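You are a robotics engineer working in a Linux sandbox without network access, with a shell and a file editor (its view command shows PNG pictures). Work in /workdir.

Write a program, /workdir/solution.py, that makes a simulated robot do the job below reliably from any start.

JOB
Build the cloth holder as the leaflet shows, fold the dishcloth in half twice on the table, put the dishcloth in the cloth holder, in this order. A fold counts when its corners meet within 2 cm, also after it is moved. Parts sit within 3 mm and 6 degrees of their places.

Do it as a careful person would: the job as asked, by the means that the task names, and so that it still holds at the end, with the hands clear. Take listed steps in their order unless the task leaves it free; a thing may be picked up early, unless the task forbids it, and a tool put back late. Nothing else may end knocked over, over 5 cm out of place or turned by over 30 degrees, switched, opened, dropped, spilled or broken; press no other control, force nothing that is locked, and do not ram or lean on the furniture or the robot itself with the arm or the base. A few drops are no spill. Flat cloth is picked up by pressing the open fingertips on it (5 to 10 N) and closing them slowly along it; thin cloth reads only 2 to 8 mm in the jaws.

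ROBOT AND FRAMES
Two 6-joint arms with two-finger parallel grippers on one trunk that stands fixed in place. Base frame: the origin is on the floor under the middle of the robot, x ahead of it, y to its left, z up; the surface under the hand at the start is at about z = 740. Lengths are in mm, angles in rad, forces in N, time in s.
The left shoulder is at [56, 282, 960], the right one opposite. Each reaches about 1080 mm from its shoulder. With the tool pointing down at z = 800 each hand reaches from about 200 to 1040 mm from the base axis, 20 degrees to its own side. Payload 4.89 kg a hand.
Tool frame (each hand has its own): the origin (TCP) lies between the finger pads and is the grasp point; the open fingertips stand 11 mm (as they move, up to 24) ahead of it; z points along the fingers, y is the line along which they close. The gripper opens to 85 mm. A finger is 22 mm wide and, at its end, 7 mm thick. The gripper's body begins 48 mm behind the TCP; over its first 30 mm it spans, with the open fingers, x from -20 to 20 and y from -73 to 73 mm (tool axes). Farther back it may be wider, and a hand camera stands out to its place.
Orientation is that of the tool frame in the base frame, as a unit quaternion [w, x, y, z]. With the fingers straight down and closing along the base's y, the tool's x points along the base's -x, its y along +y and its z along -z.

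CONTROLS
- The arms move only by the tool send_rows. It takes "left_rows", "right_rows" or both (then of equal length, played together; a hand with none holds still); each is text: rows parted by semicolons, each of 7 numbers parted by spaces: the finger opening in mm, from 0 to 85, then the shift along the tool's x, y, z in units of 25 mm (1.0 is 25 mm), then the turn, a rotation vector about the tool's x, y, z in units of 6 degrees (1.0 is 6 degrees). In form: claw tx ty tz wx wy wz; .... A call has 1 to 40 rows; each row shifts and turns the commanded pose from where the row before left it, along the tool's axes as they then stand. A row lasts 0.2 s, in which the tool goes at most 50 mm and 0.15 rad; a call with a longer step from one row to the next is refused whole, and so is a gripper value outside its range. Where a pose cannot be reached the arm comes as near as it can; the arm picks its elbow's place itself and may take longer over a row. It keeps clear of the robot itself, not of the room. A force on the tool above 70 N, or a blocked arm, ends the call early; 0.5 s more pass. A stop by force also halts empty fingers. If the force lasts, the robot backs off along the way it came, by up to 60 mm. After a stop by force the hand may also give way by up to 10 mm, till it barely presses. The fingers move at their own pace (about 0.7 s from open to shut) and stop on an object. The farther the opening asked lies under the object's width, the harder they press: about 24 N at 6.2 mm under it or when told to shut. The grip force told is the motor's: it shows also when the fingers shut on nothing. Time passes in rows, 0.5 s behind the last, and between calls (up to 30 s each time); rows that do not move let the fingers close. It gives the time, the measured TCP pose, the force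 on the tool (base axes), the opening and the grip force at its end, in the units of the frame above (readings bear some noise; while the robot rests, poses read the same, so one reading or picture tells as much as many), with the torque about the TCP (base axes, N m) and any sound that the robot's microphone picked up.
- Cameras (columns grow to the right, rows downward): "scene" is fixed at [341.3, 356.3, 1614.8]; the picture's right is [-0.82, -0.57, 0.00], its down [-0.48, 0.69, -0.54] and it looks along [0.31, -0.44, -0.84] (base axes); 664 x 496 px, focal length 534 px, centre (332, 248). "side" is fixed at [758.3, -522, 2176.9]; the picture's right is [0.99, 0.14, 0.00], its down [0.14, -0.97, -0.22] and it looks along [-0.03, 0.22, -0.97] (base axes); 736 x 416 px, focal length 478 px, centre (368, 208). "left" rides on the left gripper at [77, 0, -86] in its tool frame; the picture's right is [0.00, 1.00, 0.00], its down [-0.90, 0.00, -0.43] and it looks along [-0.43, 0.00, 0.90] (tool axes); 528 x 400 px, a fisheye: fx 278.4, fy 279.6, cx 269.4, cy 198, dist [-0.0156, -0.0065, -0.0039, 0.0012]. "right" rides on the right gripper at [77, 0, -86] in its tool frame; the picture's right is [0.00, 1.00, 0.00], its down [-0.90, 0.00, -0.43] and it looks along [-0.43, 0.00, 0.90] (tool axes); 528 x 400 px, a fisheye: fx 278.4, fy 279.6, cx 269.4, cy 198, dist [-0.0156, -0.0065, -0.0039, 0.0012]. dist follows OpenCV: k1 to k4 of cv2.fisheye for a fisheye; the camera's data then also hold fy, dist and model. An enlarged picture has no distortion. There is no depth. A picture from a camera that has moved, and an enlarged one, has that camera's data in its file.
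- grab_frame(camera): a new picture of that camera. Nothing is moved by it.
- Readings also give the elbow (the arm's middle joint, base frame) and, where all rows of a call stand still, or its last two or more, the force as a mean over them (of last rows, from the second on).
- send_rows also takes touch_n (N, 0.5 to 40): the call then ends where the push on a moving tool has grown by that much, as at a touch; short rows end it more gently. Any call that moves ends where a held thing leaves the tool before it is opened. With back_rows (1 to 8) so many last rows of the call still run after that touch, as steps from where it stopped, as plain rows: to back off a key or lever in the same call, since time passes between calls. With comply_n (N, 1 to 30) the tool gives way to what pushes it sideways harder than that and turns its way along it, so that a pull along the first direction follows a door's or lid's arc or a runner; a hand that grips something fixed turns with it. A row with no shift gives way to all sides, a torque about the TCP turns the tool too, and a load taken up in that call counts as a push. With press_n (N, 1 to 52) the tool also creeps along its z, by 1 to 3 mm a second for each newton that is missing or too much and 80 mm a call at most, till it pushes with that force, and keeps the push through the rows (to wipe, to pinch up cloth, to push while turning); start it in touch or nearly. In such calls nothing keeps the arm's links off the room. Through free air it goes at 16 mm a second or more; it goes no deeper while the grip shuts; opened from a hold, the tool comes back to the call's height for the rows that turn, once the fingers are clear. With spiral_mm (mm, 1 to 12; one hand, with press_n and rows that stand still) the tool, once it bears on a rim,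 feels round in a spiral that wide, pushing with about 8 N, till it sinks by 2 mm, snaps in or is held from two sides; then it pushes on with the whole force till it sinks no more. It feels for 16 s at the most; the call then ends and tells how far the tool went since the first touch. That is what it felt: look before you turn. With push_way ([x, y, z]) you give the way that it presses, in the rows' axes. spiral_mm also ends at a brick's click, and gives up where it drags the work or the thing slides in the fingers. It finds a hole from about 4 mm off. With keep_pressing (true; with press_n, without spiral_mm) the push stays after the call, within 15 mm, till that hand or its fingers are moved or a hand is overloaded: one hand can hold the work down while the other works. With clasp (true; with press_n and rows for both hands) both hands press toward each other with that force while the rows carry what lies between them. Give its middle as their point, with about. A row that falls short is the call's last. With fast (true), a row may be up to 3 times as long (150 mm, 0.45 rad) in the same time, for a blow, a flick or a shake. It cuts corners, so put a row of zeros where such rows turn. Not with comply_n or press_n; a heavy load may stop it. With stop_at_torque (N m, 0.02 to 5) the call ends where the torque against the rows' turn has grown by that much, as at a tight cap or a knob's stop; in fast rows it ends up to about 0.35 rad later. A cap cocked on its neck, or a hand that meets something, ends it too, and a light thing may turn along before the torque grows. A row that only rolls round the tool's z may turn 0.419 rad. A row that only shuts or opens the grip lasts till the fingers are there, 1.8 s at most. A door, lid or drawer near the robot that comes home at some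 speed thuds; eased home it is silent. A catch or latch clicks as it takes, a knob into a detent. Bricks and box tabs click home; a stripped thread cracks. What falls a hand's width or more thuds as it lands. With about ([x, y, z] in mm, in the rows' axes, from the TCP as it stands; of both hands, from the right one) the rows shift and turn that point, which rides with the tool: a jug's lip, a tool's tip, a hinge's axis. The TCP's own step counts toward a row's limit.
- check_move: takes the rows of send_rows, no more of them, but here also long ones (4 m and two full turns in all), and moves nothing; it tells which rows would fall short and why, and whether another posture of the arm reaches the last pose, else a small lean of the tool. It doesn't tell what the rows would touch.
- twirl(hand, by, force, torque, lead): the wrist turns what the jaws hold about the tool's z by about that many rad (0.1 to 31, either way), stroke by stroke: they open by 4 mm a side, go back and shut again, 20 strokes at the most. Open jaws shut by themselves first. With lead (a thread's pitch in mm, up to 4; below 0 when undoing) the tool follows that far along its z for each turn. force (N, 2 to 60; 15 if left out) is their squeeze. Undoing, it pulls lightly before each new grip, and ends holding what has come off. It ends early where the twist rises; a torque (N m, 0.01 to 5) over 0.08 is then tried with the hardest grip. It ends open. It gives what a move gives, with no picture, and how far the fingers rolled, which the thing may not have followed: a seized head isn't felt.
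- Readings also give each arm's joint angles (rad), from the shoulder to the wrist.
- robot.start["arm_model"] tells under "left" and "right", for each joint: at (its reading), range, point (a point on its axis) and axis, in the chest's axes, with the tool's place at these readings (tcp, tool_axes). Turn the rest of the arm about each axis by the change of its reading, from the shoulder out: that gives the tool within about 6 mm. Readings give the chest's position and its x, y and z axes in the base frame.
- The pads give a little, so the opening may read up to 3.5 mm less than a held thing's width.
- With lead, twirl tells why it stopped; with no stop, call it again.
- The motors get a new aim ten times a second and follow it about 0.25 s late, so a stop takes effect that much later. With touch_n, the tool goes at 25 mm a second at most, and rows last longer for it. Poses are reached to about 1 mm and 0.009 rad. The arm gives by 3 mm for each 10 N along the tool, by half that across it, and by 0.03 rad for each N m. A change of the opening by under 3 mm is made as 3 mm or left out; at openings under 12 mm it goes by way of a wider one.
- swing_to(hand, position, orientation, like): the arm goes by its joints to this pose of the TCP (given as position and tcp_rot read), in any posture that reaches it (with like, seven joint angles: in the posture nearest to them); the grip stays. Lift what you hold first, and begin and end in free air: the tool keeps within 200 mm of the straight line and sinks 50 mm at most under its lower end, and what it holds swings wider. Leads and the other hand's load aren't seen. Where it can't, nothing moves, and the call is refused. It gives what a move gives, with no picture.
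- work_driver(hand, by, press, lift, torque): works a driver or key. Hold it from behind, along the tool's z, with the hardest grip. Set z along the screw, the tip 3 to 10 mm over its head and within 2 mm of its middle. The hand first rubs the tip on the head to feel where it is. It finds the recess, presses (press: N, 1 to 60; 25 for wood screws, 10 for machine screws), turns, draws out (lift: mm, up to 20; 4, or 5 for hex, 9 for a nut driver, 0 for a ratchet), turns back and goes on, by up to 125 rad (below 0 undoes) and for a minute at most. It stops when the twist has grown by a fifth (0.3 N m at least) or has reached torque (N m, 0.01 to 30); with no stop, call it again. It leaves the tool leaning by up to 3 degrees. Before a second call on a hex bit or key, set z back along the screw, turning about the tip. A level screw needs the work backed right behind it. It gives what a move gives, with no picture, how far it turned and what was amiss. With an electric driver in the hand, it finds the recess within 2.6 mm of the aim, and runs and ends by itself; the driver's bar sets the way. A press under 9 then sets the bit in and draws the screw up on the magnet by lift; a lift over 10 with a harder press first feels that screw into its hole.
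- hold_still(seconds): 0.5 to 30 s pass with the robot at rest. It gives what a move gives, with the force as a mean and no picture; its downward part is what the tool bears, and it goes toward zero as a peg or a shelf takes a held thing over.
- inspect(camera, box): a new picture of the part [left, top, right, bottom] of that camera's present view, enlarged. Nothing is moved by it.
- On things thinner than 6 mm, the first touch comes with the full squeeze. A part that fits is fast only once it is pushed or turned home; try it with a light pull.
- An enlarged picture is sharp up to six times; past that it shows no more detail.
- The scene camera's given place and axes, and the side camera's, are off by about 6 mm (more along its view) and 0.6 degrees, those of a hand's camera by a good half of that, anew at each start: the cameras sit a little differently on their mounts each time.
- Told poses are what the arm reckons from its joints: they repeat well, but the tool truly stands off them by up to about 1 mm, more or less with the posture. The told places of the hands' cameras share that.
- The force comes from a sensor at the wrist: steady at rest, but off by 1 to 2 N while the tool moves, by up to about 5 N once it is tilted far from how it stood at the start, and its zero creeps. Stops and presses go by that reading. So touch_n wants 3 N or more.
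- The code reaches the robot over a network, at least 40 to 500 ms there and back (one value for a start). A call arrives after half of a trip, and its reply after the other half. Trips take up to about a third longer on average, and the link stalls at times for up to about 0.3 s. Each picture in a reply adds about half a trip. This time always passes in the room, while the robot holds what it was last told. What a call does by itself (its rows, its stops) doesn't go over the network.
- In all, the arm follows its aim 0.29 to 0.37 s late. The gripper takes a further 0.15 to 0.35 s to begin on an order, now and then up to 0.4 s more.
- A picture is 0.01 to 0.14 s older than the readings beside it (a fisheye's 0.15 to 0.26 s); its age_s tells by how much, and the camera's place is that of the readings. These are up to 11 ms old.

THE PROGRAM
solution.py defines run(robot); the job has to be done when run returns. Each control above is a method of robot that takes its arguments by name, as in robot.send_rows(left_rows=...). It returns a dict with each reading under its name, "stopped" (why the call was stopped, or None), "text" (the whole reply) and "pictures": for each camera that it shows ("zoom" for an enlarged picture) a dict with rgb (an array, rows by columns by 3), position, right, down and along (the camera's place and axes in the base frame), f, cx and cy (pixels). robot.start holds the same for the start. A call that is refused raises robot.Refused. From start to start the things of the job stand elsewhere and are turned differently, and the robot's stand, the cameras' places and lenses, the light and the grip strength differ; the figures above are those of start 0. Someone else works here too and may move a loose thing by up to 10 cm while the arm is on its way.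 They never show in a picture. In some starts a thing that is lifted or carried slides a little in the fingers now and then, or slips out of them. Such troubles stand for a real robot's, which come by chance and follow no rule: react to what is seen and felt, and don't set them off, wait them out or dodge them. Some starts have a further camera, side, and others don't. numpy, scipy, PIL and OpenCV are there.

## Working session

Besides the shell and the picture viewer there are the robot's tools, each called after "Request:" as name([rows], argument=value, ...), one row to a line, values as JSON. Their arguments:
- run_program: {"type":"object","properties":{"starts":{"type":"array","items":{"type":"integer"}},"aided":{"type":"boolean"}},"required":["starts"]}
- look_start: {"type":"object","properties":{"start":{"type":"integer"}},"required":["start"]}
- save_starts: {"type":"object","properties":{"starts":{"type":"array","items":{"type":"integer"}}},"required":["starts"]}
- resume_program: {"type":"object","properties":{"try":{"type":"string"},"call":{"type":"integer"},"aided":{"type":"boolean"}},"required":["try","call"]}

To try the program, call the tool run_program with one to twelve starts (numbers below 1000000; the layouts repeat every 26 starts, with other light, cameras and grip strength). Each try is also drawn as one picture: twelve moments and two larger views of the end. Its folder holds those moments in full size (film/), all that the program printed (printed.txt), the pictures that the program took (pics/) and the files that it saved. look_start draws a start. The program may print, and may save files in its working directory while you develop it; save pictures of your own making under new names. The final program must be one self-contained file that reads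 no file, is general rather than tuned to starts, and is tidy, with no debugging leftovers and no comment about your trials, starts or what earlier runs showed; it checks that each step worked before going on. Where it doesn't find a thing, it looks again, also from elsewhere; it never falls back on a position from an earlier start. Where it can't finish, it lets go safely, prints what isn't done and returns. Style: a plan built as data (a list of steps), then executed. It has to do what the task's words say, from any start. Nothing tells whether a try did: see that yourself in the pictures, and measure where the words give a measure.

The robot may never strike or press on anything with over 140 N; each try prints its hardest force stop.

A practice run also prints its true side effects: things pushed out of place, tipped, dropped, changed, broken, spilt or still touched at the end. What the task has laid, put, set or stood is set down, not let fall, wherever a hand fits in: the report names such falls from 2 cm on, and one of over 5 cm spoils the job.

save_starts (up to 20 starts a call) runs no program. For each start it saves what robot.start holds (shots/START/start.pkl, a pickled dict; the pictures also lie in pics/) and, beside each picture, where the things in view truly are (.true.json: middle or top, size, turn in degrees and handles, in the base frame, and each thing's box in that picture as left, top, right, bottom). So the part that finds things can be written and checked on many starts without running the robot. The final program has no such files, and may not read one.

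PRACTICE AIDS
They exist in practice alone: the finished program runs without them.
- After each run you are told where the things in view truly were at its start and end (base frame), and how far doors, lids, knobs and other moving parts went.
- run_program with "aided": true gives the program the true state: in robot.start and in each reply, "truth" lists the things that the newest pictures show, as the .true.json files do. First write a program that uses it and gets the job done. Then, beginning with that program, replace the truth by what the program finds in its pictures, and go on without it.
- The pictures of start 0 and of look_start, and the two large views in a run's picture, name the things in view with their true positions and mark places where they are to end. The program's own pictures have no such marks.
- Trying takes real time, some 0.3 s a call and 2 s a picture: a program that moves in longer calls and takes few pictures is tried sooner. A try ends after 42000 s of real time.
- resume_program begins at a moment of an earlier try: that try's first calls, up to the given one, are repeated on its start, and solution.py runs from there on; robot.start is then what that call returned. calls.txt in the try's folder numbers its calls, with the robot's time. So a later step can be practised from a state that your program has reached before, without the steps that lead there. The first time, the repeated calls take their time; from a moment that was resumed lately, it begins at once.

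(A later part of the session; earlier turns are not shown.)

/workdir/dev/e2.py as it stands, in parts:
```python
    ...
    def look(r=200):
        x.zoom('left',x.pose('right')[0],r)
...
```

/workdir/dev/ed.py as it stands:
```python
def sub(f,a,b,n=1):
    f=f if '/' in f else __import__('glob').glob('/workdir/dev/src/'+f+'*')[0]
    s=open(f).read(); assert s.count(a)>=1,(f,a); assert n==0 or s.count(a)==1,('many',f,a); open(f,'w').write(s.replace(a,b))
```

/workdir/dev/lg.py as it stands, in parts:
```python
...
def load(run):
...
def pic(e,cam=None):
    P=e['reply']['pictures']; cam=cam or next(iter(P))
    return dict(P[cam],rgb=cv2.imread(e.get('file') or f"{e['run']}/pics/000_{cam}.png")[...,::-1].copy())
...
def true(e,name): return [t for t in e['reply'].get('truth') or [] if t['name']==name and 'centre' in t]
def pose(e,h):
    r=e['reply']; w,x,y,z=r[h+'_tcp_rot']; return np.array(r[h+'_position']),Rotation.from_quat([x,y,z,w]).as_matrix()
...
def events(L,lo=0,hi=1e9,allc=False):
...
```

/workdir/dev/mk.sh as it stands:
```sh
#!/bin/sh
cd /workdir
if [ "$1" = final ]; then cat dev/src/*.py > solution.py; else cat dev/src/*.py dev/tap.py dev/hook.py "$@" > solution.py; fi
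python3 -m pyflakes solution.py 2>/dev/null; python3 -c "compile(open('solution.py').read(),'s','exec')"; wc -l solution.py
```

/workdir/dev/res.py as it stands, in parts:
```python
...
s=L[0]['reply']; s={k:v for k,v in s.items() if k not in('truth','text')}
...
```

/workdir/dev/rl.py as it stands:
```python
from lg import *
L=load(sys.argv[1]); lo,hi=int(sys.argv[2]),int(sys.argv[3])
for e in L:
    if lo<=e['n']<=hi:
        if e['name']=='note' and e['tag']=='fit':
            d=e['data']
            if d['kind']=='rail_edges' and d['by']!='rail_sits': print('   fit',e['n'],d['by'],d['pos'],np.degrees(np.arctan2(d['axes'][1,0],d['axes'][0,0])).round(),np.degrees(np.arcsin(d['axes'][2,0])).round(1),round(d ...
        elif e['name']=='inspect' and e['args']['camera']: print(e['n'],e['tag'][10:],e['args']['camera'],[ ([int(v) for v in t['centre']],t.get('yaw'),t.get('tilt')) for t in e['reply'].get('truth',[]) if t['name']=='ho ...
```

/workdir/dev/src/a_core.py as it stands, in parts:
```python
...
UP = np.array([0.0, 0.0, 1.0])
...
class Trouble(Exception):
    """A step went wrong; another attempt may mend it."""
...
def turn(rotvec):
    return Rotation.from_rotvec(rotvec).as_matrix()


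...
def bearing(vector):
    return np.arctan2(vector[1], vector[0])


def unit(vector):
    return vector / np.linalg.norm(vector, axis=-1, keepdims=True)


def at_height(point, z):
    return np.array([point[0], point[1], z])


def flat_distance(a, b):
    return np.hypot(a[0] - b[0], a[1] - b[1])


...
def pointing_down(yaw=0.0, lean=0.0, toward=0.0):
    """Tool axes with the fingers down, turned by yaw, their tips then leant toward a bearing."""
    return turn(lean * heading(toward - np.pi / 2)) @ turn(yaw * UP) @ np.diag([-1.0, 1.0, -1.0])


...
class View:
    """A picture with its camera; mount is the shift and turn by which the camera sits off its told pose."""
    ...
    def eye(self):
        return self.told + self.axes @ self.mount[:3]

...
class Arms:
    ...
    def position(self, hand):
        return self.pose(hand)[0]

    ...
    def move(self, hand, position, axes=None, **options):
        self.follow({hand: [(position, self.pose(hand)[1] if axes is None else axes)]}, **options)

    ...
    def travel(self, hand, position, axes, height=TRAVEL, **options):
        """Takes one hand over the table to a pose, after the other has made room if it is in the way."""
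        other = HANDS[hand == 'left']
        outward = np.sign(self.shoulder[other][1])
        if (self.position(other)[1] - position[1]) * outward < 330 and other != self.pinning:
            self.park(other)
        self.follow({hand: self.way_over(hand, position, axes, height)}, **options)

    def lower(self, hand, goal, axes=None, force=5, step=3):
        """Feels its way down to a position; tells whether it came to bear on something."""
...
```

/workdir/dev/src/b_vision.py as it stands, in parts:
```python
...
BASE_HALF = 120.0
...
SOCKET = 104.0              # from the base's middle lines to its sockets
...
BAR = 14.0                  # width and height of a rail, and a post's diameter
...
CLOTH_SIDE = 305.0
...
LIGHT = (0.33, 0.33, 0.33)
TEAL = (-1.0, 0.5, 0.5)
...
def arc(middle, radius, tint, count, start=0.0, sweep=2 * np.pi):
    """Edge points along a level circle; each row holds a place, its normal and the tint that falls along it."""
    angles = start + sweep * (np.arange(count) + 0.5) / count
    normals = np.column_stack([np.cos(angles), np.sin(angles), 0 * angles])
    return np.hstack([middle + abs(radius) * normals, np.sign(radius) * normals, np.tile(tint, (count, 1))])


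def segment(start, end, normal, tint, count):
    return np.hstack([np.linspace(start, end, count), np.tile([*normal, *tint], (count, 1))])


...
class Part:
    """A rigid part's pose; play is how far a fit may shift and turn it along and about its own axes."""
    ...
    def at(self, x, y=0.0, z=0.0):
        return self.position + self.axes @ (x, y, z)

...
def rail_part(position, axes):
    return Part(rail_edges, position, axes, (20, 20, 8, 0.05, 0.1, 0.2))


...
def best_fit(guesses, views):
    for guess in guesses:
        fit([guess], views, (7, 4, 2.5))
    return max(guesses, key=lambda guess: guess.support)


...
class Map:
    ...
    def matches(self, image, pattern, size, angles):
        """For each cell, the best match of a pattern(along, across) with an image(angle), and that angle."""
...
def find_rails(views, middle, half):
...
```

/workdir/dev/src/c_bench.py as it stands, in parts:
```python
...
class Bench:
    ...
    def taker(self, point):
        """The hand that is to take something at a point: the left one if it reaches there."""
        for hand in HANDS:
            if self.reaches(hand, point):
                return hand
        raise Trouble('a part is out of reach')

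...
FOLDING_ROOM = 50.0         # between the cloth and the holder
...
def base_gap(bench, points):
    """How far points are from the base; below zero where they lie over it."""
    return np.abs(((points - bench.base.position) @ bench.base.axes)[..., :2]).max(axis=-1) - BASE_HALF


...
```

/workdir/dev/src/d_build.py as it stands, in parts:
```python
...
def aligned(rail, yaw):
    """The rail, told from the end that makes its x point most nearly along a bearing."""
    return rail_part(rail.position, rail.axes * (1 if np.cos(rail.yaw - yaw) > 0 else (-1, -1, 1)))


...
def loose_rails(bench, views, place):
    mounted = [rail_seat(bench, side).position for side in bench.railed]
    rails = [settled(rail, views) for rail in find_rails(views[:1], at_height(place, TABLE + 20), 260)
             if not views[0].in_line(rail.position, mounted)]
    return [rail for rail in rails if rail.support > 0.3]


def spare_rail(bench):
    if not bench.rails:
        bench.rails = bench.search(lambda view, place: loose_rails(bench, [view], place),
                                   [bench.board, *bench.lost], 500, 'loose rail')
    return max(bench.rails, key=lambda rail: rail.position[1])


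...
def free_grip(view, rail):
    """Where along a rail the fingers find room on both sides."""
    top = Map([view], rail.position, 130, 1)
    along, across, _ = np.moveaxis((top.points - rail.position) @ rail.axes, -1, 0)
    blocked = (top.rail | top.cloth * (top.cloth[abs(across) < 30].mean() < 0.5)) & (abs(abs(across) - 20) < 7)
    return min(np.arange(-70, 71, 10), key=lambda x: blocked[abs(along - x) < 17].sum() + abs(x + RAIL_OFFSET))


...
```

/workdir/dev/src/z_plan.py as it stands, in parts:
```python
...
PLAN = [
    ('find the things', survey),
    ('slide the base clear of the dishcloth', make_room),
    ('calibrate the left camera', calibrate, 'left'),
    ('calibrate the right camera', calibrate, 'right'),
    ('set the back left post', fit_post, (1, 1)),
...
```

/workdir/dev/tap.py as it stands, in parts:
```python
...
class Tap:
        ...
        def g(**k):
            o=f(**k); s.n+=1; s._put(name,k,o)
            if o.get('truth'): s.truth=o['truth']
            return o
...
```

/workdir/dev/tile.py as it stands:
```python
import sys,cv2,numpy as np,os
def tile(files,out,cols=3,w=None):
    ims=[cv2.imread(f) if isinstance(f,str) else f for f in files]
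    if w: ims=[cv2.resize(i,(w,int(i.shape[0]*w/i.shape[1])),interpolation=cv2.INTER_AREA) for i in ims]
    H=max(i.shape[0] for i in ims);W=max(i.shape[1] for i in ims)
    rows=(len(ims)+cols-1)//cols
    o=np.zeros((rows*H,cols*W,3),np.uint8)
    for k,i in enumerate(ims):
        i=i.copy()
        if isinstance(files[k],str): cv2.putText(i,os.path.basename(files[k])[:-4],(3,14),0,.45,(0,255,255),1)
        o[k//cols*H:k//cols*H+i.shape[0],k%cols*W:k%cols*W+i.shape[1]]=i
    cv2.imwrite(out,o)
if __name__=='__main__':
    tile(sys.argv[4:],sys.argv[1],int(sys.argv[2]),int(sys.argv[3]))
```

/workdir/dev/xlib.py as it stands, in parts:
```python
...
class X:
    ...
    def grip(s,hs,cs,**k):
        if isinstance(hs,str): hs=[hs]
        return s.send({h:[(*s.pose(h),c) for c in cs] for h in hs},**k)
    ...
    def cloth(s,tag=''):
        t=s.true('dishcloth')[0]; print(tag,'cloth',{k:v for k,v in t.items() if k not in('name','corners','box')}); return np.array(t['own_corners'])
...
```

```bash
cd /workdir/dev; python3 - <<'E'
from lg import *
L=load('/workdir/runs/057_start1006')
n=[e['n'] for e in L if e.get('tag','').startswith('lay it')][0]
events(L,n,n+22,True)
E
```

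```text
316 lay it into the ho send 750.9 r[ 428.2 -692.9  959.4] w79.9 F[ 1.2  0.1 -0.8] | 
317 lay it into the ho send 755.0 l[ 637.4  142.6 1044.5] w65.5 F[ 0.5 -0.2 -0.1] | 
318 lay it into the ho insp None  | 
319 lay it into the ho send 759.8 l[433.4 694.3 957.8] w65.5 F[ 0.3 -0.7 -0.3] | 
320 lay it into the ho send 760.9 l[430.7 692.8 960.1] w65.5 F[ 0.6 -0.5 -0.3] | 
321 lay it into the ho send 764.6 r[ 561.8 -176.7  978.2] w79.9 F[ 0.2 -0.6 -0.4] | 
322 lay it into the ho insp None  | 
323 lay it into the ho send 767.6 r[ 520.4 -173.5  809.4] w69.8 F[ 0.3  0.1 -0.7] | 
324 lay it into the ho send 771.6 r[ 520.6 -173.2  770.5] w70.6 F[0.  0.2 3.2] | {'stopped': "stopped in row 16 (right hand): the force on the tool changed by as much as was asked; the commanded pose now lies on the row's line, as far along as the tool got"}
325 lay it into the ho send 773.1 r[ 520.6 -173.2  770.5] w70.6 F[0.4 0.2 3.4] | 
326 lay it into the ho send 774.8 r[ 494.4 -184.1  770. ] w70.6 F[1.5 1.3 3.5] | dishcloth[489, -190, 751] yNone tNone 
327 lay it into the ho send 777.4 r[ 535.6 -176.9  975.4] w69.8 F[ 0.1  0.2 -0.7] | dishcloth[489, -190, 752] yNone tNone 
328 lay it into the ho insp None  | 
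329 lay it into the ho send 781.5 r[ 430.8 -693.2  962. ] w69.8 F[ 1.2  0.4 -0.9] | 
330 lay it into the ho send 785.6 l[ 638.1  143.1 1044.3] w65.5 F[ 0.2  0.1 -0.1] | 
331 lay it into the ho insp None  | 
332 lay it into the ho send 792.4 l[ 417.9 -228.1  853.7] w80.3 F[ 0.7 -0.4 -0.3] | {'left hand out of reach, approached as far as the arm can': 'row 23 (row 23: the arm would meet the other arm; short by 10.0 mm and 0.0 rad)'}
333 lay it into the ho send 793.7 l[ 418.3 -228.   890.5] w80.3 F[ 0.2 -0.5 -1.1] | 
334 lay it into the ho send 797.8 l[ 638.5  143.3 1044.8] w80.3 F[ 0.4 -0.7 -0.5] | 
335 lay it into the ho insp None  | 
336 lay it into the ho send 802.3 r[ 533.9 -187.7  977.7] w69.8 F[ 0.3  0.3 -0.3] | 
337 lay it into the ho insp None  | 
338 lay it into the ho send 804.5 l[ 638.6  143.3 1045.5] w80.3 F[ 0.4 -0.2 -0.2] | 
```

```bash
cd /workdir/dev; python3 rl.py 057_start1000 270 322; python3 - <<'E'
from lg import *
from tile import tile
L=load('/workdir/runs/057_start1000')
F=[e['file'] for e in L if 'file' in e]
N={e['n']:e['file'] for e in L if 'file' in e}
tile([N[228],N[230]]+F[-4:],'/tmp/a.png',3,450)
E
```

```text
270  right rail left [([614, -46, 766], 90.0, 0), ([685, -46, 752], -90.0, 0)]
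   fit 270 pick_rail [630.1 -45.9 762.6] -0.0 -9.1 0.33
277  right rail left [([619, -9, 753], 38.0, 89), ([686, -46, 752], -92.0, 0)]
279  right rail right [([619, -9, 753], 38.0, 89), ([686, -46, 752], -92.0, 0)]
282  right rail right [([619, -9, 753], 38.0, 89), ([686, -46, 752], -92.0, 0)]
   fit 282 best_fit [615.   -7.9 753. ] -3.0 13.3 0.58
   fit 282 best_fit [688.1 -44.7 753.7] -0.0 2.5 0.86
286  right rail left [([619, -9, 753], 38.0, 89), ([686, -46, 752], -92.0, 0)]
288  right rail left [([619, -9, 753], 38.0, 89), ([686, -46, 752], -92.0, 0)]
   fit 288 best_fit [618.2 -10.  758.6] -3.0 1.3 0.31
   fit 288 best_fit [616.9  -9.4 769.1] -3.0 9.3 0.38
   fit 288 best_fit [616.9 -10.5 760.3] -3.0 0.7 0.38
   fit 288 best_fit [614.4  -9.6 817.4] -3.0 0.7 0.2
   fit 288 best_fit [645.  -45.4 759.1] -2.0 -0.3 0.34
   fit 288 best_fit [624.7 -40.9 786.1] 2.0 27.5 0.18
   fit 288 best_fit [639.8 -40.8 790.9] -4.0 -14.6 0.23
   fit 288 best_fit [634.6 -37.2 819.3] -2.0 -1.1 0.36
290  right rail left [([619, -9, 753], 38.0, 89), ([686, -46, 752], -92.0, 0)]
   fit 290 pick_rail [619.9 -11.1 760.1] -4.0 0.6 0.19
293  right rail left [([619, -9, 753], 38.0, 89), ([686, -46, 752], -92.0, 0)]
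295  right rail right [([619, -9, 753], 38.0, 89), ([686, -46, 752], -92.0, 0)]
298  right rail right [([619, -9, 753], 38.0, 89), ([686, -46, 752], -92.0, 0)]
   fit 298 best_fit [615.9  -8.2 751.3] -2.0 11.8 0.56
   fit 298 best_fit [688.4 -45.2 752.6] -0.0 3.0 0.87
301  right rail left [([619, -9, 753], 38.0, 89), ([686, -46, 752], -92.0, 0)]
303  right rail left [([619, -9, 753], 38.0, 89), ([686, -46, 752], -92.0, 0)]
   fit 303 best_fit [618.9 -10.7 760.1] -3.0 1.3 0.38
   fit 303 best_fit [617.9  -9.6 767.3] -3.0 7.7 0.43
   fit 303 best_fit [617.  -10.5 760.8] -3.0 0.8 0.4
   fit 303 best_fit [613.5  -9.8 817. ] -3.0 2.0 0.22
   fit 303 best_fit [686.5 -46.8 759.8] -2.0 -0.4 0.77
   fit 303 best_fit [669.5 -44.9 769.6] -2.0 0.4 0.45
   fit 303 best_fit [685.9 -43.4 783.7] -4.0 -17.8 0.38
   fit 303 best_fit [660.7 -38.6 819.6] -2.0 -1.2 0.38
305  right rail left [([619, -9, 753], 38.0, 89), ([686, -46, 752], -92.0, 0)]
   fit 305 pick_rail [619.5  -9.9 767. ] -3.0 7.8 0.17
308  right rail left [([619, -9, 753], 38.0, 89), ([686, -46, 752], -92.0, 0)]
310  right rail right [([619, -9, 753], 38.0, 89), ([686, -46, 752], -92.0, 0)]
313  right rail right [([619, -9, 753], 38.0, 89), ([686, -46, 752], -92.0, 0)]
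   fit 313 best_fit [615.7  -7.7 751.6] -3.0 12.3 0.56
   fit 313 best_fit [688.3 -45.1 753.5] -1.0 2.8 0.88
316  right rail left [([619, -9, 753], 38.0, 89), ([686, -46, 752], -92.0, 0)]
318  right rail left [([619, -9, 753], 38.0, 89), ([686, -46, 752], -92.0, 0)]
   fit 318 best_fit [618.4  -9.4 758.4] -3.0 1.4 0.31
   fit 318 best_fit [617.5  -8.9 767.5] -3.0 8.2 0.39
   fit 318 best_fit [617.1  -9.9 760.3] -3.0 0.6 0.39
   fit 318 best_fit [620.9  -7.6 819.4] -3.0 0.9 0.25
   fit 318 best_fit [686.1 -46.3 758.9] -2.0 -0.4 0.76
   fit 318 best_fit [668.7 -44.2 769. ] -2.0 0.1 0.46
   fit 318 best_fit [686.2 -42.8 782.6] -4.0 -17.7 0.38
   fit 318 best_fit [670.8 -40.  819.9] -2.0 -1.4 0.35
320  right rail left [([619, -9, 753], 38.0, 89), ([686, -46, 752], -92.0, 0)]
   fit 320 pick_rail [618.  -11.7 759.5] -4.0 0.1 0.14
```

View /tmp/a.png

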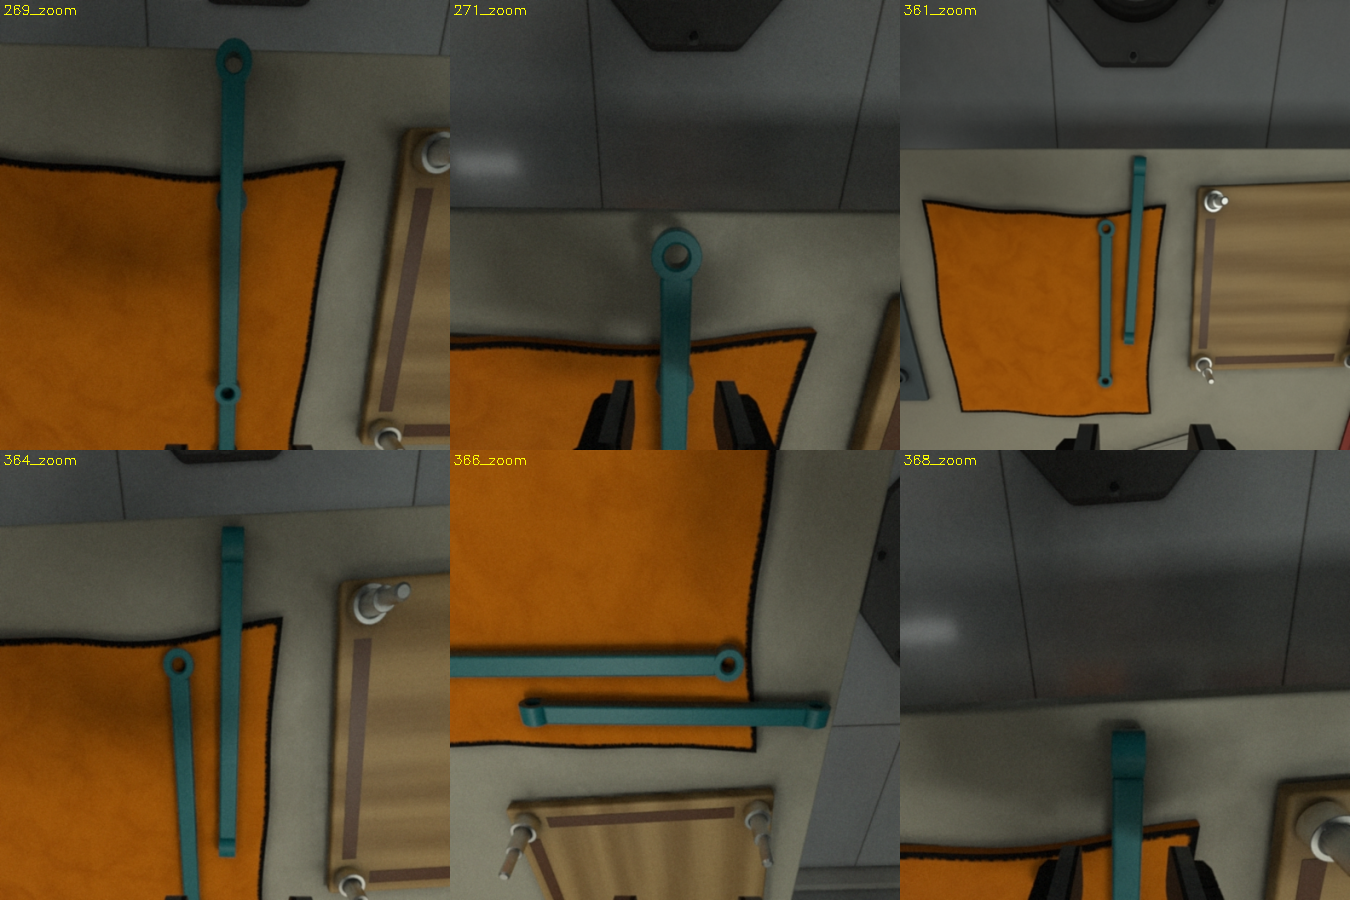

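```bash
cd /workdir/dev; cp -r src src_057; cat drop.py nocloth.py fast.py; python3 - <<'E'
from ed import sub
sub('b_','''def rail_edges(eye):
    """A rail's outline as seen from the eye; the origin is the middle of its top and x runs along it."""
    edges = []
    for sign in (-1, 1):
        edges.append(segment((-90, 7 * sign, -1), (90, 7 * sign, -1), (0, sign, 0), TEAL, 24))
        edges.append(arc((SOCKET * sign, 0, -0.2), 10.5, TEAL, 20, np.arccos(sign) - 2.2, 4.4))
    edges = np.vstack(edges)
    facing = np.sum((eye - edges[:, :3]) * edges[:, 3:6], axis=1) > 0
    edges[facing, 2] = -BAR - edges[facing, 2]
    return np.vstack([edges] + [arc((SOCKET * sign, 0, 0), -6.2, LIGHT, 10) for sign in (-1, 1)])
''','''def bar_edges(eye, ends):
    """A rail's outline as seen from the eye; the origin is the middle of its top and x runs along it."""
    edges = np.vstack(ends + [segment((-90, 7 * y, -1), (90, 7 * y, -1), (0, y, 0), TEAL, 24) for y in (-1, 1)])
    facing = np.sum((eye - edges[:, :3]) * edges[:, 3:6], axis=1) > 0
    edges[facing, 2] = -BAR - edges[facing, 2]
    return edges


def rail_edges(eye):
    """A rail that lies flat, with the holes in its ends."""
    ends = [arc((SOCKET * x, 0, -0.2), 10.5, TEAL, 20, np.arccos(x) - 2.2, 4.4) for x in (-1, 1)]
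    return np.vstack([bar_edges(eye, ends)] + [arc((SOCKET * x, 0, 0), -6.2, LIGHT, 10) for x in (-1, 1)])


def tipped_rail_edges(eye):
    """A rail that lies on its side."""
    flanks = [segment((97 * x, 7 * y, 1), (111 * x, 7 * y, 1), (0, y, 0), TEAL, 11) for x, y in CORNERS]
    tips = [segment((115 * x, -5, -7), (115 * x, 5, -7), (x, 0, 0), TEAL, 8) for x in (-1, 1)]
    return bar_edges(eye, flanks + tips)
''')
sub('b_','''    for x, y in ((1, 1), (1, -1), (-1, 1), (-1, -1)):
        edges +=''','''    for x, y in CORNERS:
        edges +=''')
sub('c_','''CORNERS = ((1, 1), (-1, 1), (1, -1), (-1, -1))      # along the base's axes: back or front, left or right
''','')
sub('b_','''SOCKET_DEPTH = 14.0
''','''SOCKET_DEPTH = 14.0
CORNERS = ((1, 1), (-1, 1), (1, -1), (-1, -1))      # along the base's axes: back or front, left or right
''')
sub('b_','''def rail_part(position, axes):
    return Part(rail_edges, position,''','''def rail_part(position, axes, edges=rail_edges):
    return Part(edges, position,''')
sub('b_','''        scores, angles = top.matches(lambda _: left_over, lambda u, v: (abs(u) < 114) * np.clip(8 - abs(v), 0, 2) / 2,
                                     118, np.radians(np.arange(-90, 90, 2)))''','''        scores, angles = top.matches(lambda _: left_over + 0.05 * ~top.seen,
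                                     lambda u, v: (abs(u) < 114) * np.clip(8 - abs(v), 0, 2) / 2,
                                     118, np.radians(np.arange(-90, 90, 2)))''')
sub('d_','''rail.axes * (1 if np.cos(rail.yaw - yaw) > 0 else (-1, -1, 1)))''','''rail.axes * (1 if np.cos(rail.yaw - yaw) > 0 else (-1, -1, 1)), rail.edges)''')
sub('d_','''        pitch = -np.arcsin(unit(ends[1] - ends[0])[2])
        guesses.append(rail_part(np.mean(ends, axis=0), turn(bearing(ends[1] - ends[0]) * UP) @ turn((0, pitch, 0))))
''','''        along = unit(ends[1] - ends[0])
        axes = turn(bearing(along) * UP) @ turn((0, -np.arcsin(along[2]), 0))
        guesses += [rail_part(np.mean(ends, axis=0), axes, edges) for edges in (rail_edges, tipped_rail_edges)]
''')
sub('d_','[bench.board, *bench.lost], 500','[*bench.lost, bench.board], 500')
sub('d_','''def pick_rail(bench, hand, rail, yaw):
    """Grips a rail with the hand turned as nearly to a yaw as it lies; returns its pose in the tool's frame."""
    arms = bench.arms
    bench.rails.remove(rail)
    expected, rail = rail.position, aligned(rail, yaw)
    views = [arms.look(hand, expected, 140, 320, rail.yaw)]
    if base_gap(bench, expected) < 110:
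        views.append(arms.look(hand, expected, 140, 320, rail.yaw - np.copysign(np.pi / 2, rail.yaw), 0.3))
    rail = min(loose_rails(bench, views, expected), key=lambda rail: flat_distance(rail.position, expected),
               default=None)
    if rail is None or flat_distance(rail.position, expected) > 25:
        bench.lost.insert(0, expected)
        raise Trouble('the rail is no longer where it was seen')
    rail = aligned(rail, yaw)
    along, axes = free_grip(views[0], rail), pointing_down(rail.yaw)
    arms.travel(hand, rail.at(along) + 50 * UP, axes, claw=32)
''','''def locate_rail(bench, rail):
    """Looks at a loose rail until it is in the middle of the view; returns the hand for it, the rail and a grip."""
    for _ in range(4):
        expected, hand = rail.position, bench.taker(rail.position)
        bench.lost.insert(0, expected)
        yaw = aligned(rail, EASY_YAW[hand]).yaw
        views = [bench.arms.look(hand, expected, 140, 320, yaw)]
        if base_gap(bench, expected) < 110:
            views.append(bench.arms.look(hand, expected, 140, 320, yaw - np.copysign(np.pi / 2, yaw), 0.3))
        rail = min(loose_rails(bench, views, expected), key=lambda rail: flat_distance(rail.position, expected),
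                   default=None)
        if rail is None:
            break
        if flat_distance(rail.position, expected) < 25:
            rail = aligned(rail, EASY_YAW[hand])
            return hand, rail, free_grip(views[0], rail)
    raise Trouble('the rail is no longer where it was seen')


def pick_rail(arms, hand, rail, along):
    """Grips a rail so far from its middle; returns its pose in the tool's frame."""
    arms.travel(hand, rail.at(along) + 50 * UP, pointing_down(rail.yaw), claw=32)
''')
sub('d_','''    return rail_part((rail.position - position) @ axes, axes.T @ rail.axes)


def sight_held''','''    return rail_part((rail.position - position) @ axes, axes.T @ rail.axes, rail.edges)


def sight_held''')
sub('d_','''RAIL_OFFSET = 20.0          # from a rail's middle to the grip that puts one eye under the camera
''','''RAIL_OFFSET = 20.0          # from a rail's middle to the grip that puts one eye under the camera
EASY_YAW = {'left': -0.6, 'right': 0.2}     # of the two ways to grip a rail, a hand takes the one nearer to this
''')
sub('d_','''    """Puts a held rail down where both hands reach it."""
    arms = bench.arms
    yaw = np.pi / 2 * np.round(bearing(-arms.pose(hand)[1][:, 0]) / (np.pi / 2))
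    middle = bench.cloth.middle + ((-20, 70, 0) if abs(np.sin(yaw)) < 0.5 else (-70, 20, 0))
''','''    """Puts a held rail down where both hands reach it; one on its side is leant over so that it settles flat."""
    arms, tipped = bench.arms, held.edges is tipped_rail_edges
    yaw = bearing(-arms.pose(hand)[1][:, 0])
    yaw = np.copysign(np.pi / 2, yaw) if tipped or abs(yaw) > np.pi / 4 else 0
    middle = bench.cloth.middle + ((-70, 20, 0) if yaw else (-20, 70, 0))
''')
sub('d_','''    arms.lower(hand, spot - 3 * UP)
''','''    if tipped:
        arms.move(hand, spot + 22 * UP, pointing_down(yaw, np.pi / 4))
    arms.lower(hand, spot - 3 * UP)
''')
sub('d_','''        rail = spare_rail(bench)
        hand = bench.taker(rail.position)
        held = pick_rail(bench, hand, rail, -0.6 if hand == 'left' else 0.2)
''','''        hand, rail, along = locate_rail(bench, spare_rail(bench))
        held = pick_rail(bench.arms, hand, rail, along)
''')
sub('d_','''    return max(bench.rails, key=lambda rail: rail.position[1])
''','''    bench.rails.sort(key=lambda rail: rail.position[1])
    return bench.rails.pop()
''')
sub('c_','# where parts went missing, the latest first','# where to look for missing parts, the likeliest place first')
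sub('e_','''    return bench.base.position[1] - BASE_HALF - FOLDING_ROOM - CLOTH_SIDE / 2
''','''    return bench.base.position[1] - BASE_HALF - FOLDING_ROOM - CLOTH_SIDE / (2, 2, 3)[bench.folds]
''')
E
sed -i "s/d\['kind'\]=='rail_edges'/'rail' in d['kind']/; s/print('   fit',e\['n'\],d\['by'\]/print('   fit',e['n'],d['by'],d['kind'][0]/" rl.py
./mk.sh; cat > t9.py <<'E'
from lg import *
import importlib.util
src=''.join(open(f).read() for f in sorted(glob.glob('/workdir/dev/src/*.py'))); exec(src)
for run in sys.argv[1:]:
  for run in sorted(glob.glob('/workdir/runs/'+run+'*')):
    L=load(run); S=None
    for i,e in enumerate(L):
        if e['name']=='note' and e['tag']=='state': S=pickle.loads(e['data'])
        if e['name']=='inspect' and 'rail' in e['tag'] and L[i+1]['name']=='note' and L[i+1]['data'].get('by')=='best_fit' and 'rail' in L[i+1]['data']['kind']:
            h=e['args']['camera']; v=View(pic(e),S['mount'][h],S['white'][h]); p=L[i+1]['data']['pos']
            for r in find_rails([v],at_height(p,760),260):
                G=[rail_part(r.position,r.axes,k) for k in (rail_edges,tipped_rail_edges)]; best_fit(G,[v])
                b=max(G,key=lambda g:g.support)
                t=min(true(e,'holder rail'),key=lambda t:flat_distance(t['centre'],b.position))
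                if G[1].support>G[0].support-0.15 or flat_distance(b.position,t['centre'])>6: print(run[-4:],e['n'],int(v.eye[2]-760),'flat %.2f tipped %.2f'%(G[0].support,G[1].support),b.position-t['centre'],t['tilt'])
E
python3 t9.py 057
```

```text
def scatter(bench):
    arms=bench.arms; rng=np.random.default_rng(int(bench.edge*1000))
    spare_post(bench); P=sorted(bench.posts,key=lambda p:p.position[0])[:4]; c=bench.cloth.middle
    goals=[bench.base.at(-50,-50), bench.base.at(-40,-155), c+(0,-60,0), P[3].position+(-60,-40,0)]
    if rng.random()<.5: goals[3]=np.array([bench.edge+260,bench.board[1]-190,0])
    for post,goal in zip(P,goals):
        post=check_post(bench,'right',post.position); grasp=post.at(0,0,POST_GRIP)
        arms.move('right',grasp+52*UP,pointing_down()); arms.move('right',grasp,step=15); arms.grip(['right'],[20,0])
        arms.travel('right',at_height(goal,TABLE+95),pointing_down(0,0.3,rng.uniform(0,6.28)),TABLE+95 if goal is not goals[0] else TRAVEL)
        arms.grip(['right'],[40,40]); arms.rise('right')
    arms.robot.hold_still(seconds=1)
    for t in _T.true('corner post'):
        p=at_height(t['centre'],BOARD); h=bench.nearer_hand(p); print(t['centre'],t['yaw'],t['tilt'])
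        _T.tag='far'; q=p+(*rng.uniform(-70,70,2),0); arms.look(h,q,.48*380,380); _T.note('place',q)
        _T.tag='near'; arms.look(h,p,60,220); _T.note('place',p)
PLAN[4:]=[('scatter',scatter),('set the back left post',lambda b:b.arms.robot.hold_still(seconds=.5))]
ATTEMPTS=2

PLAN[:]=[s for s in PLAN if s[1] not in (first_fold,second_fold,stow_cloth)]

PLAN[:]=[s for s in PLAN if s[1] not in (fit_post,fit_rail,stow_cloth) and s[2:]!=('left',)]
1536 solution.py
1000 148 319 flat 0.87 tipped 0.61 [ 10.5  -9.5 -10.9] 7
1000 188 318 flat 0.83 tipped 0.69 [ 1.4 -0.2  9.1] 0
1000 217 317 flat 0.49 tipped 0.84 [-31.3  -1.   33.1] 0
1000 228 302 flat 0.54 tipped 0.72 [12.9  0.2  7.1] 0
1000 238 486 flat 0.56 tipped 0.72 [ 8.8 -0.6  8.9] 0
1000 242 305 flat 0.55 tipped 0.72 [13.6  0.1  8.7] 0
1000 255 302 flat 0.56 tipped 0.74 [12.1 -0.2  0.8] 0
1000 265 487 flat 0.56 tipped 0.77 [10.2 -0.3  3.1] 0
1000 268 333 flat 0.54 tipped 0.76 [12.1 -0.  -0.7] 0
1000 282 487 flat 0.57 tipped 1.00 [-0.7  0.8  1.4] 89
1000 288 286 flat 0.62 tipped 0.83 [-1.  -0.4  6.4] 89
1000 288 286 flat 0.74 tipped 0.74 [ -3.1  10.3 -27.2] 0
1000 298 488 flat 0.55 tipped 0.94 [-1.   0.7  0.7] 89
1000 303 284 flat 0.54 tipped 0.83 [-0.4 -0.1  6.4] 89
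1000 303 284 flat 0.82 tipped 0.75 [ -2.6   8.4 -20.8] 0
1000 313 485 flat 0.56 tipped 0.98 [-1.   1.1  0.6] 89
1000 318 284 flat 0.55 tipped 0.81 [-0.5  0.   6.6] 89
1000 318 284 flat 0.75 tipped 0.74 [ -3.2  10.6 -26.5] 0
1001 174 314 flat 0.77 tipped 0.68 [  5.5  -6.7 -17.1] 0
1001 205 315 flat 0.85 tipped 0.66 [  0.3  -6.5 -13.4] 0
1001 251 290 flat 0.50 tipped 0.54 [27.5 -1.6 -7.3] 0
1002 143 318 flat 0.76 tipped 0.61 [-0.   0.6  5.3] 0
1002 219 294 flat 0.63 tipped 0.83 [-5.2 -0.6  2.1] 0
1003 154 324 flat 0.59 tipped 0.50 [-0.7  0.1  5.8] 0
1003 192 322 flat 0.65 tipped 0.67 [  4.1  -7.5 -14.6] 0
1004 116 488 flat 0.44 tipped 0.57 [10.  47.6 -6.8] 3
1004 118 318 flat 0.88 tipped 0.74 [ 1.3 -0.2  2.7] 0
1004 147 321 flat 0.86 tipped 0.69 [  6.9  -6.6 -25.1] 3
1005 226 493 flat 0.63 tipped 0.52 [ 0.7 -1.9  0.6] 4
1006 173 490 flat 0.71 tipped 0.54 [-11.5  -3.7  13.3] 160
1006 246 321 flat 0.41 tipped 0.64 [111.3   3.8  -1.3] 0
1007 167 483 flat 0.77 tipped 0.62 [ 0.8 -1.1  3.3] 5
1007 241 305 flat 0.51 tipped 0.69 [90.5  6.   2. ] 0
1008 104 322 flat 0.86 tipped 0.77 [-0.  -3.6 -3.1] 0
1008 162 320 flat 0.79 tipped 0.97 [39.1  2.8 -0.4] 0
1009 136 293 flat 0.81 tipped 0.64 [  8.5  -7.9 -21.9] 0
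1009 190 325 flat 0.76 tipped 0.61 [-0.5  1.4  5.4] 0
1010 150 477 flat 0.78 tipped 0.72 [ 1.  -3.5 -4.2] 3
1010 152 308 flat 0.75 tipped 0.60 [-1.1  0.   5.1] 0
1010 180 305 flat 0.48 tipped 0.50 [ 2.   9.4 -3.8] 3
1010 219 479 flat 0.97 tipped 0.71 [  0.7 -10.  -19.5] 0
1010 225 476 flat 0.94 tipped 0.63 [  1.8  -8.4 -17.4] 0
1010 231 477 flat 0.94 tipped 0.71 [  0.9  -8.5 -13.7] 0
1010 237 478 flat 0.95 tipped 0.71 [  0.8  -9.8 -16. ] 0
1010 243 476 flat 0.94 tipped 0.71 [  1.1 -10.  -18.3] 0
1010 249 476 flat 0.92 tipped 0.72 [  0.8  -8.7 -13.7] 0
1010 258 475 flat 0.92 tipped 0.69 [  0.   -9.6 -15.7] 0
1011 162 312 flat 0.80 tipped 0.62 [  7.6  -7.7 -17.3] 0
```

```bash
cd /workdir/dev; python3 - <<'E'
from ed import sub
sub('b_','segment((97 * x, 7 * y, 1), (111 * x, 7 * y, 1), (0, y, 0), TEAL, 11)','segment((99 * x, 7 * y, 2), (109 * x, 7 * y, 2), (0, y, 0), TEAL, 20)')
sub('/workdir/dev/t9.py',"if G[1].support>G[0].support-0.15 or flat_distance(b.position,t['centre'])>6: print(","if G[1].support>G[0].support-0.15 and t['centre'][2]<790: print(int(np.degrees(np.arccos(unit(b.position-v.eye)@v.axes[:,2]))),")
E
python3 t9.py 057
```

```text
35 1000 148 319 flat 0.87 tipped 0.75 [ 10.5  -9.5 -10.9] 7
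24 1000 217 317 flat 0.49 tipped 0.88 [-31.3  -1.   34. ] 0
15 1000 228 302 flat 0.54 tipped 0.94 [18.8 -0.6 22.1] 0
25 1000 238 486 flat 0.56 tipped 0.72 [ 7.6 -0.7 11.2] 0
15 1000 242 305 flat 0.55 tipped 0.92 [19.  -0.7 23.5] 0
17 1000 255 302 flat 0.56 tipped 0.69 [10.8 -0.2  1.4] 0
27 1000 265 487 flat 0.56 tipped 0.59 [-5.3 -1.  14.8] 0
17 1000 268 333 flat 0.54 tipped 0.72 [10.7 -0.1 -0.6] 0
17 1000 282 487 flat 0.57 tipped 1.00 [-0.1  0.8  1.7] 89
18 1000 288 286 flat 0.62 tipped 0.96 [-1.5 -0.1  6.6] 89
26 1000 288 286 flat 0.74 tipped 0.66 [ -3.1  10.3 -27.2] 0
18 1000 298 488 flat 0.55 tipped 0.98 [-0.1  0.6  1.1] 89
18 1000 303 284 flat 0.54 tipped 0.97 [-0.4  0.2  6.4] 89
18 1000 313 485 flat 0.56 tipped 0.98 [-0.7  1.   0.7] 89
18 1000 318 284 flat 0.55 tipped 0.98 [-0.8  0.3  6.7] 89
26 1000 318 284 flat 0.75 tipped 0.65 [ -3.2  10.6 -26.5] 0
31 1001 174 314 flat 0.77 tipped 0.68 [  5.5  -6.7 -17.1] 0
18 1001 221 290 flat 0.83 tipped 0.73 [0.3 0.1 6.5] 0
19 1001 251 290 flat 0.84 tipped 0.73 [-0.4 -0.3  6.7] 0
17 1002 158 294 flat 0.83 tipped 0.75 [0.5 0.3 6.6] 0
30 1002 173 319 flat 0.89 tipped 0.82 [ 1.7 -0.3  6.1] 6
25 1003 154 324 flat 0.59 tipped 0.49 [-0.7  0.1  5.8] 0
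33 1003 192 322 flat 0.65 tipped 0.72 [-2.3 -3.3 -5.7] 0
24 1004 116 488 flat 0.44 tipped 0.56 [ 9.5 47.5 -2. ] 3
26 1006 173 490 flat 0.71 tipped 0.57 [-11.5  -3.7  13.3] 160
27 1009 136 293 flat 0.81 tipped 0.66 [  8.5  -7.9 -21.9] 0
34 1010 180 305 flat 0.48 tipped 0.46 [ 2.6 14.7 -2.7] 3
29 1010 239 298 flat 0.97 tipped 0.83 [ 2.3  4.1 -7.6] 0
```

```bash
cd /workdir/dev; python3 - <<'E'
from ed import sub
sub('d_','''    eye, guesses = views[0].eye, []''','''    eye, poses = views[0].eye, []''')
sub('d_','''        axes = turn(bearing(along) * UP) @ turn((0, -np.arcsin(along[2]), 0))
        guesses += [rail_part(np.mean(ends, axis=0), axes, edges) for edges in (rail_edges, tipped_rail_edges)]
    return best_fit(guesses, views)
''','''        poses.append((np.mean(ends, axis=0), turn(bearing(along) * UP) @ turn((0, -np.arcsin(along[2]), 0))))
    flat, tipped = (best_fit([rail_part(*pose, edges) for pose in poses], views)
                    for edges in (rail_edges, tipped_rail_edges))
    return tipped if tipped.support > flat.support + 0.22 else flat
''')
E
python3 - <<'E'
from lg import *
L=load('/workdir/runs/057_start1000')
events(L,140,218)
events(L,270,277,True)
E
```

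```text
152 put on the left ra send 326.1 r[ 674.1 -414.9  774.5] w14.0 F[-0.2  0.   0.1] | rail[695, -414, 757] y-89.0 t0 
154 put on the left ra send 333.9 r[668.8 -46.4 793.2] w14.0 F[-0.2 -0.1 -0.3] | rail[667, -595, 752] y109.0 t7 rail[690, -47, 776] y-90.0 t0 
155 put on the left ra send 336.5 r[668.4 -46.6 769.7] w14.0 F[-0.8  0.   0.9] | rail[689, -47, 752] y-90.0 t0 
156 put on the left ra send 337.9 r[668.4 -46.6 769.7] w32.1 F[-0.4  0.   0.5] | rail[689, -47, 752] y-89.0 t0 
166 put on the left ra send 360.1 l[665.8 -19.6 865. ] w0.0 F[ 0.1 -0.4  0. ] | rail[688, -45, 752] y-90.0 t0 {'stopped': 'stopped in row 4 (left hand): the held thing left the tool; the commanded pose is now the measured one'}
180 put on the left ra send 388.9 r[667.5 -46.6 791.5] w14.0 F[-0.4 -0.2  0. ] | rail[688, -47, 773] y-90.0 t0 
181 put on the left ra send 390.8 r[667.7 -46.8 783.8] w14.0 F[-0.3 -0.1  2. ] | rail[689, -46, 766] y-90.0 t0 {'stopped': "stopped in row 6 (right hand): the force on the tool changed by as much as was asked; the commanded pose now lies on the row's line, as far along as the tool got"}
182 put on the left ra send 392.4 r[667.5 -46.6 783.4] w32.1 F[-0.1  0.3  0.1] | rail[689, -47, 766] y-90.0 t0 
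193 put on the left ra send 416.4 l[630.1 294.4 865. ] w14.0 F[ 0.  -0.5 -0.1] | rail[650, 295, 844] y-88.0 t0 
195 put on the left ra send 417.6 l[628.7 293.  860.7] w14.0 F[0.1 0.  0.1] | rail[649, 293, 841] y-88.0 t3 
196 put on the left ra send 421.0 l[627.7 293.8 824.6] w14.0 F[-0.3 -0.4  4.7] | post[544, 291, 788] y-90.0 t1 rail[648, 295, 805] y-88.0 t2 
197 put on the left ra send 422.9 l[627.7 294.  824.5] w32.1 F[ 0.1 -0.5  0.6] | post[545, 292, 788] y-90.0 t0 rail[648, 295, 801] y-88.0 t0 
204 put on the right r send 433.6 r[ 647.1 -603.3  805.7] w32.1 F[-0.7  0.   0.6] | rail[621, -617, 749] y108.0 t3 
205 put on the right r insp None  | rail[598, -628, 747] y108.0 t0 
206 put on the right r send 436.2 r[ 643.5 -604.7  767.4] w32.1 F[-0.5 -0.2  0.4] | rail[595, -629, 747] y108.0 t0 
207 put on the right r send 438.2 r[ 643.6 -604.7  767.3] w14.0 F[-0.3 -0.1  0.4] | rail[592, -622, 747] y109.0 t0 
208 put on the right r send 442.2 l[431.6 693.4 960. ] w32.1 F[ 0.  -0.3  0. ] | rail[592, -623, 747] y109.0 t0 
209 put on the right r send 446.8 r[668.  -46.1 793.9] w14.0 F[-0.5 -0.1 -0.2] | rail[614, -46, 774] y90.0 t0 
210 put on the right r send 448.6 r[668.9 -45.9 786. ] w14.0 F[0.2 0.2 1.6] | rail[615, -46, 766] y90.0 t0 rail[686, -46, 752] y-90.0 t0 {'stopped': "stopped in row 6 (right hand): the force on the tool changed by as much as was asked; the commanded pose now lies on the row's line, as far along as the tool got"}
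211 put on the right r send 450.0 r[668.4 -46.1 785.5] w32.1 F[-0.5  0.   0. ] | rail[614, -46, 766] y90.0 t0 rail[685, -46, 752] y-90.0 t0 
270 put on the right r insp None  | 
271 put on the right r send 592.6 l[610.  -46.2 778.4] w32.1 F[-0.5  0.   0.7] | 
272 put on the right r send 594.4 l[610.  -46.2 778.5] w14.0 F[-0.3  0.2  0.8] | 
273 put on the right r send 596.0 l[616.7 -11.2 865. ] w0.0 F[-0.4 -0.8  0.4] | rail[619, -9, 753] y38.0 t89 rail[686, -46, 752] y-92.0 t0 {'stopped': 'stopped in row 5 (left hand): the held thing left the tool; the commanded pose is now the measured one'}
274 put on the right r send 597.6 l[616.7 -11.2 865.3] w40.0 F[-0.3 -0.5  0.3] | 
275 put on the right r send 598.9 l[616.3 -10.9 889.4] w40.0 F[-0.3  0.  -0.3] | 
276 put on the right r send 601.3 l[ 682.7  191.4 1045.9] w40.0 F[-0.3 -0.4 -0.1] | 
277 put on the right r insp None  | 
```

```bash
cd /workdir/dev; cat > nocloth.py <<'E'

PLAN[:]=[s for s in PLAN if s[1] not in (first_fold,second_fold,stow_cloth,turn_cloth)]
E
python3 res.py 057_start1000 "put on the right" dev/nocloth.py
```

```text
1552 solution.py
resume 057_start1000 call 199
```

Request:
resume_program(try="057_start1000", call=275, aided=true)

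```text
start 1000: the program ran to its end; ended at 1330 s after 336 calls; force stops 0; side effects: none; picture: runs/058_start1000/film.png
truly, at the start (base frame, mm): cloth holder middle [681.0, 98.0, 754.0], turned -103.0 degrees; corner post middle [605.0, -355.0, 784.0], turned -90.0 degrees; corner post middle [665.0, -355.0, 784.0], turned -90.0 degrees; corner post middle [725.0, -355.0, 784.0], turned -90.0 degrees; corner post middle [785.0, -355.0, 784.0], turned -90.0 degrees; holder rail middle [667.0, -594.0, 752.0], turned 110.0 degrees; holder rail middle [695.0, -470.0, 757.0], turned -90.0 degrees; holder rail middle [695.0, -415.0, 757.0], turned -90.0 degrees; dishcloth middle [706.0, -130.0, 747.0], its own corners [[556.0, 19.0, 781.0], [549.0, -272.0, 745.0], [853.0, -280.0, 743.0], [839.0, 22.0, 743.0]], 100% lying open; table top [895.0, -140.0, 740.0], turned 90.0 degrees; cloth holder top [681.0, 98.0, 754.0], turned -103.0 degrees; rail board middle [695.0, -440.0, 750.0], turned -90.0 degrees
truly, at the end (base frame, mm): cloth holder middle [652.0, 191.0, 754.0], turned -88.0 degrees; corner post middle [752.0, 298.0, 788.0], turned -90.0 degrees; corner post middle [545.0, 291.0, 788.0], turned -90.0 degrees; corner post middle [760.0, 90.0, 788.0], turned -90.0 degrees; corner post middle [552.0, 83.0, 788.0], turned -90.0 degrees; holder rail middle [756.0, 194.0, 815.0], turned 2.0 degrees; holder rail middle [648.0, 295.0, 801.0], turned -88.0 degrees; holder rail middle [656.0, 87.0, 801.0], turned -88.0 degrees; dishcloth middle [696.0, -128.0, 743.0], its own corners [[536.0, 24.0, 743.0], [547.0, -277.0, 745.0], [850.0, -271.0, 743.0], [833.0, 27.0, 743.0]], 100% lying open; table top [895.0, -140.0, 740.0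], turned 90.0 degrees; cloth holder top [652.0, 191.0, 754.0], turned -88.0 degrees; rail board middle [695.0, -440.0, 750.0], turned -90.0 degrees; red t-shirt middle [795.0, 567.0, 742.0], its own corners (two of the hem, then the upper outer ends) [[628.0, 335.0, 742.0], [961.0, 335.0, 742.0], [1047.0, 681.0, 743.0], [542.0, 681.0, 743.0]], the middle of its top edge [795.0, 769.0, 742.0], 100% lying open
put on the right rail: the rail does not go onto its posts
put on the right rail: a move was stopped in row 5 (left hand): the held thing left the tool; the commanded pose is now the measured one
put on the right rail: the rail does not go onto its posts
put on the back rail: a move was stopped in row 5 (left hand): the held thing left the tool; the commanded pose is now the measured one
put on the back rail: a move was stopped in row 8 (left hand): the held thing left the tool; the commanded pose is now the measured one
put on the back rail: a move was stopped in row 5 (left hand): the held thing left the tool; the commanded pose is now the measured one
wall 1404
```

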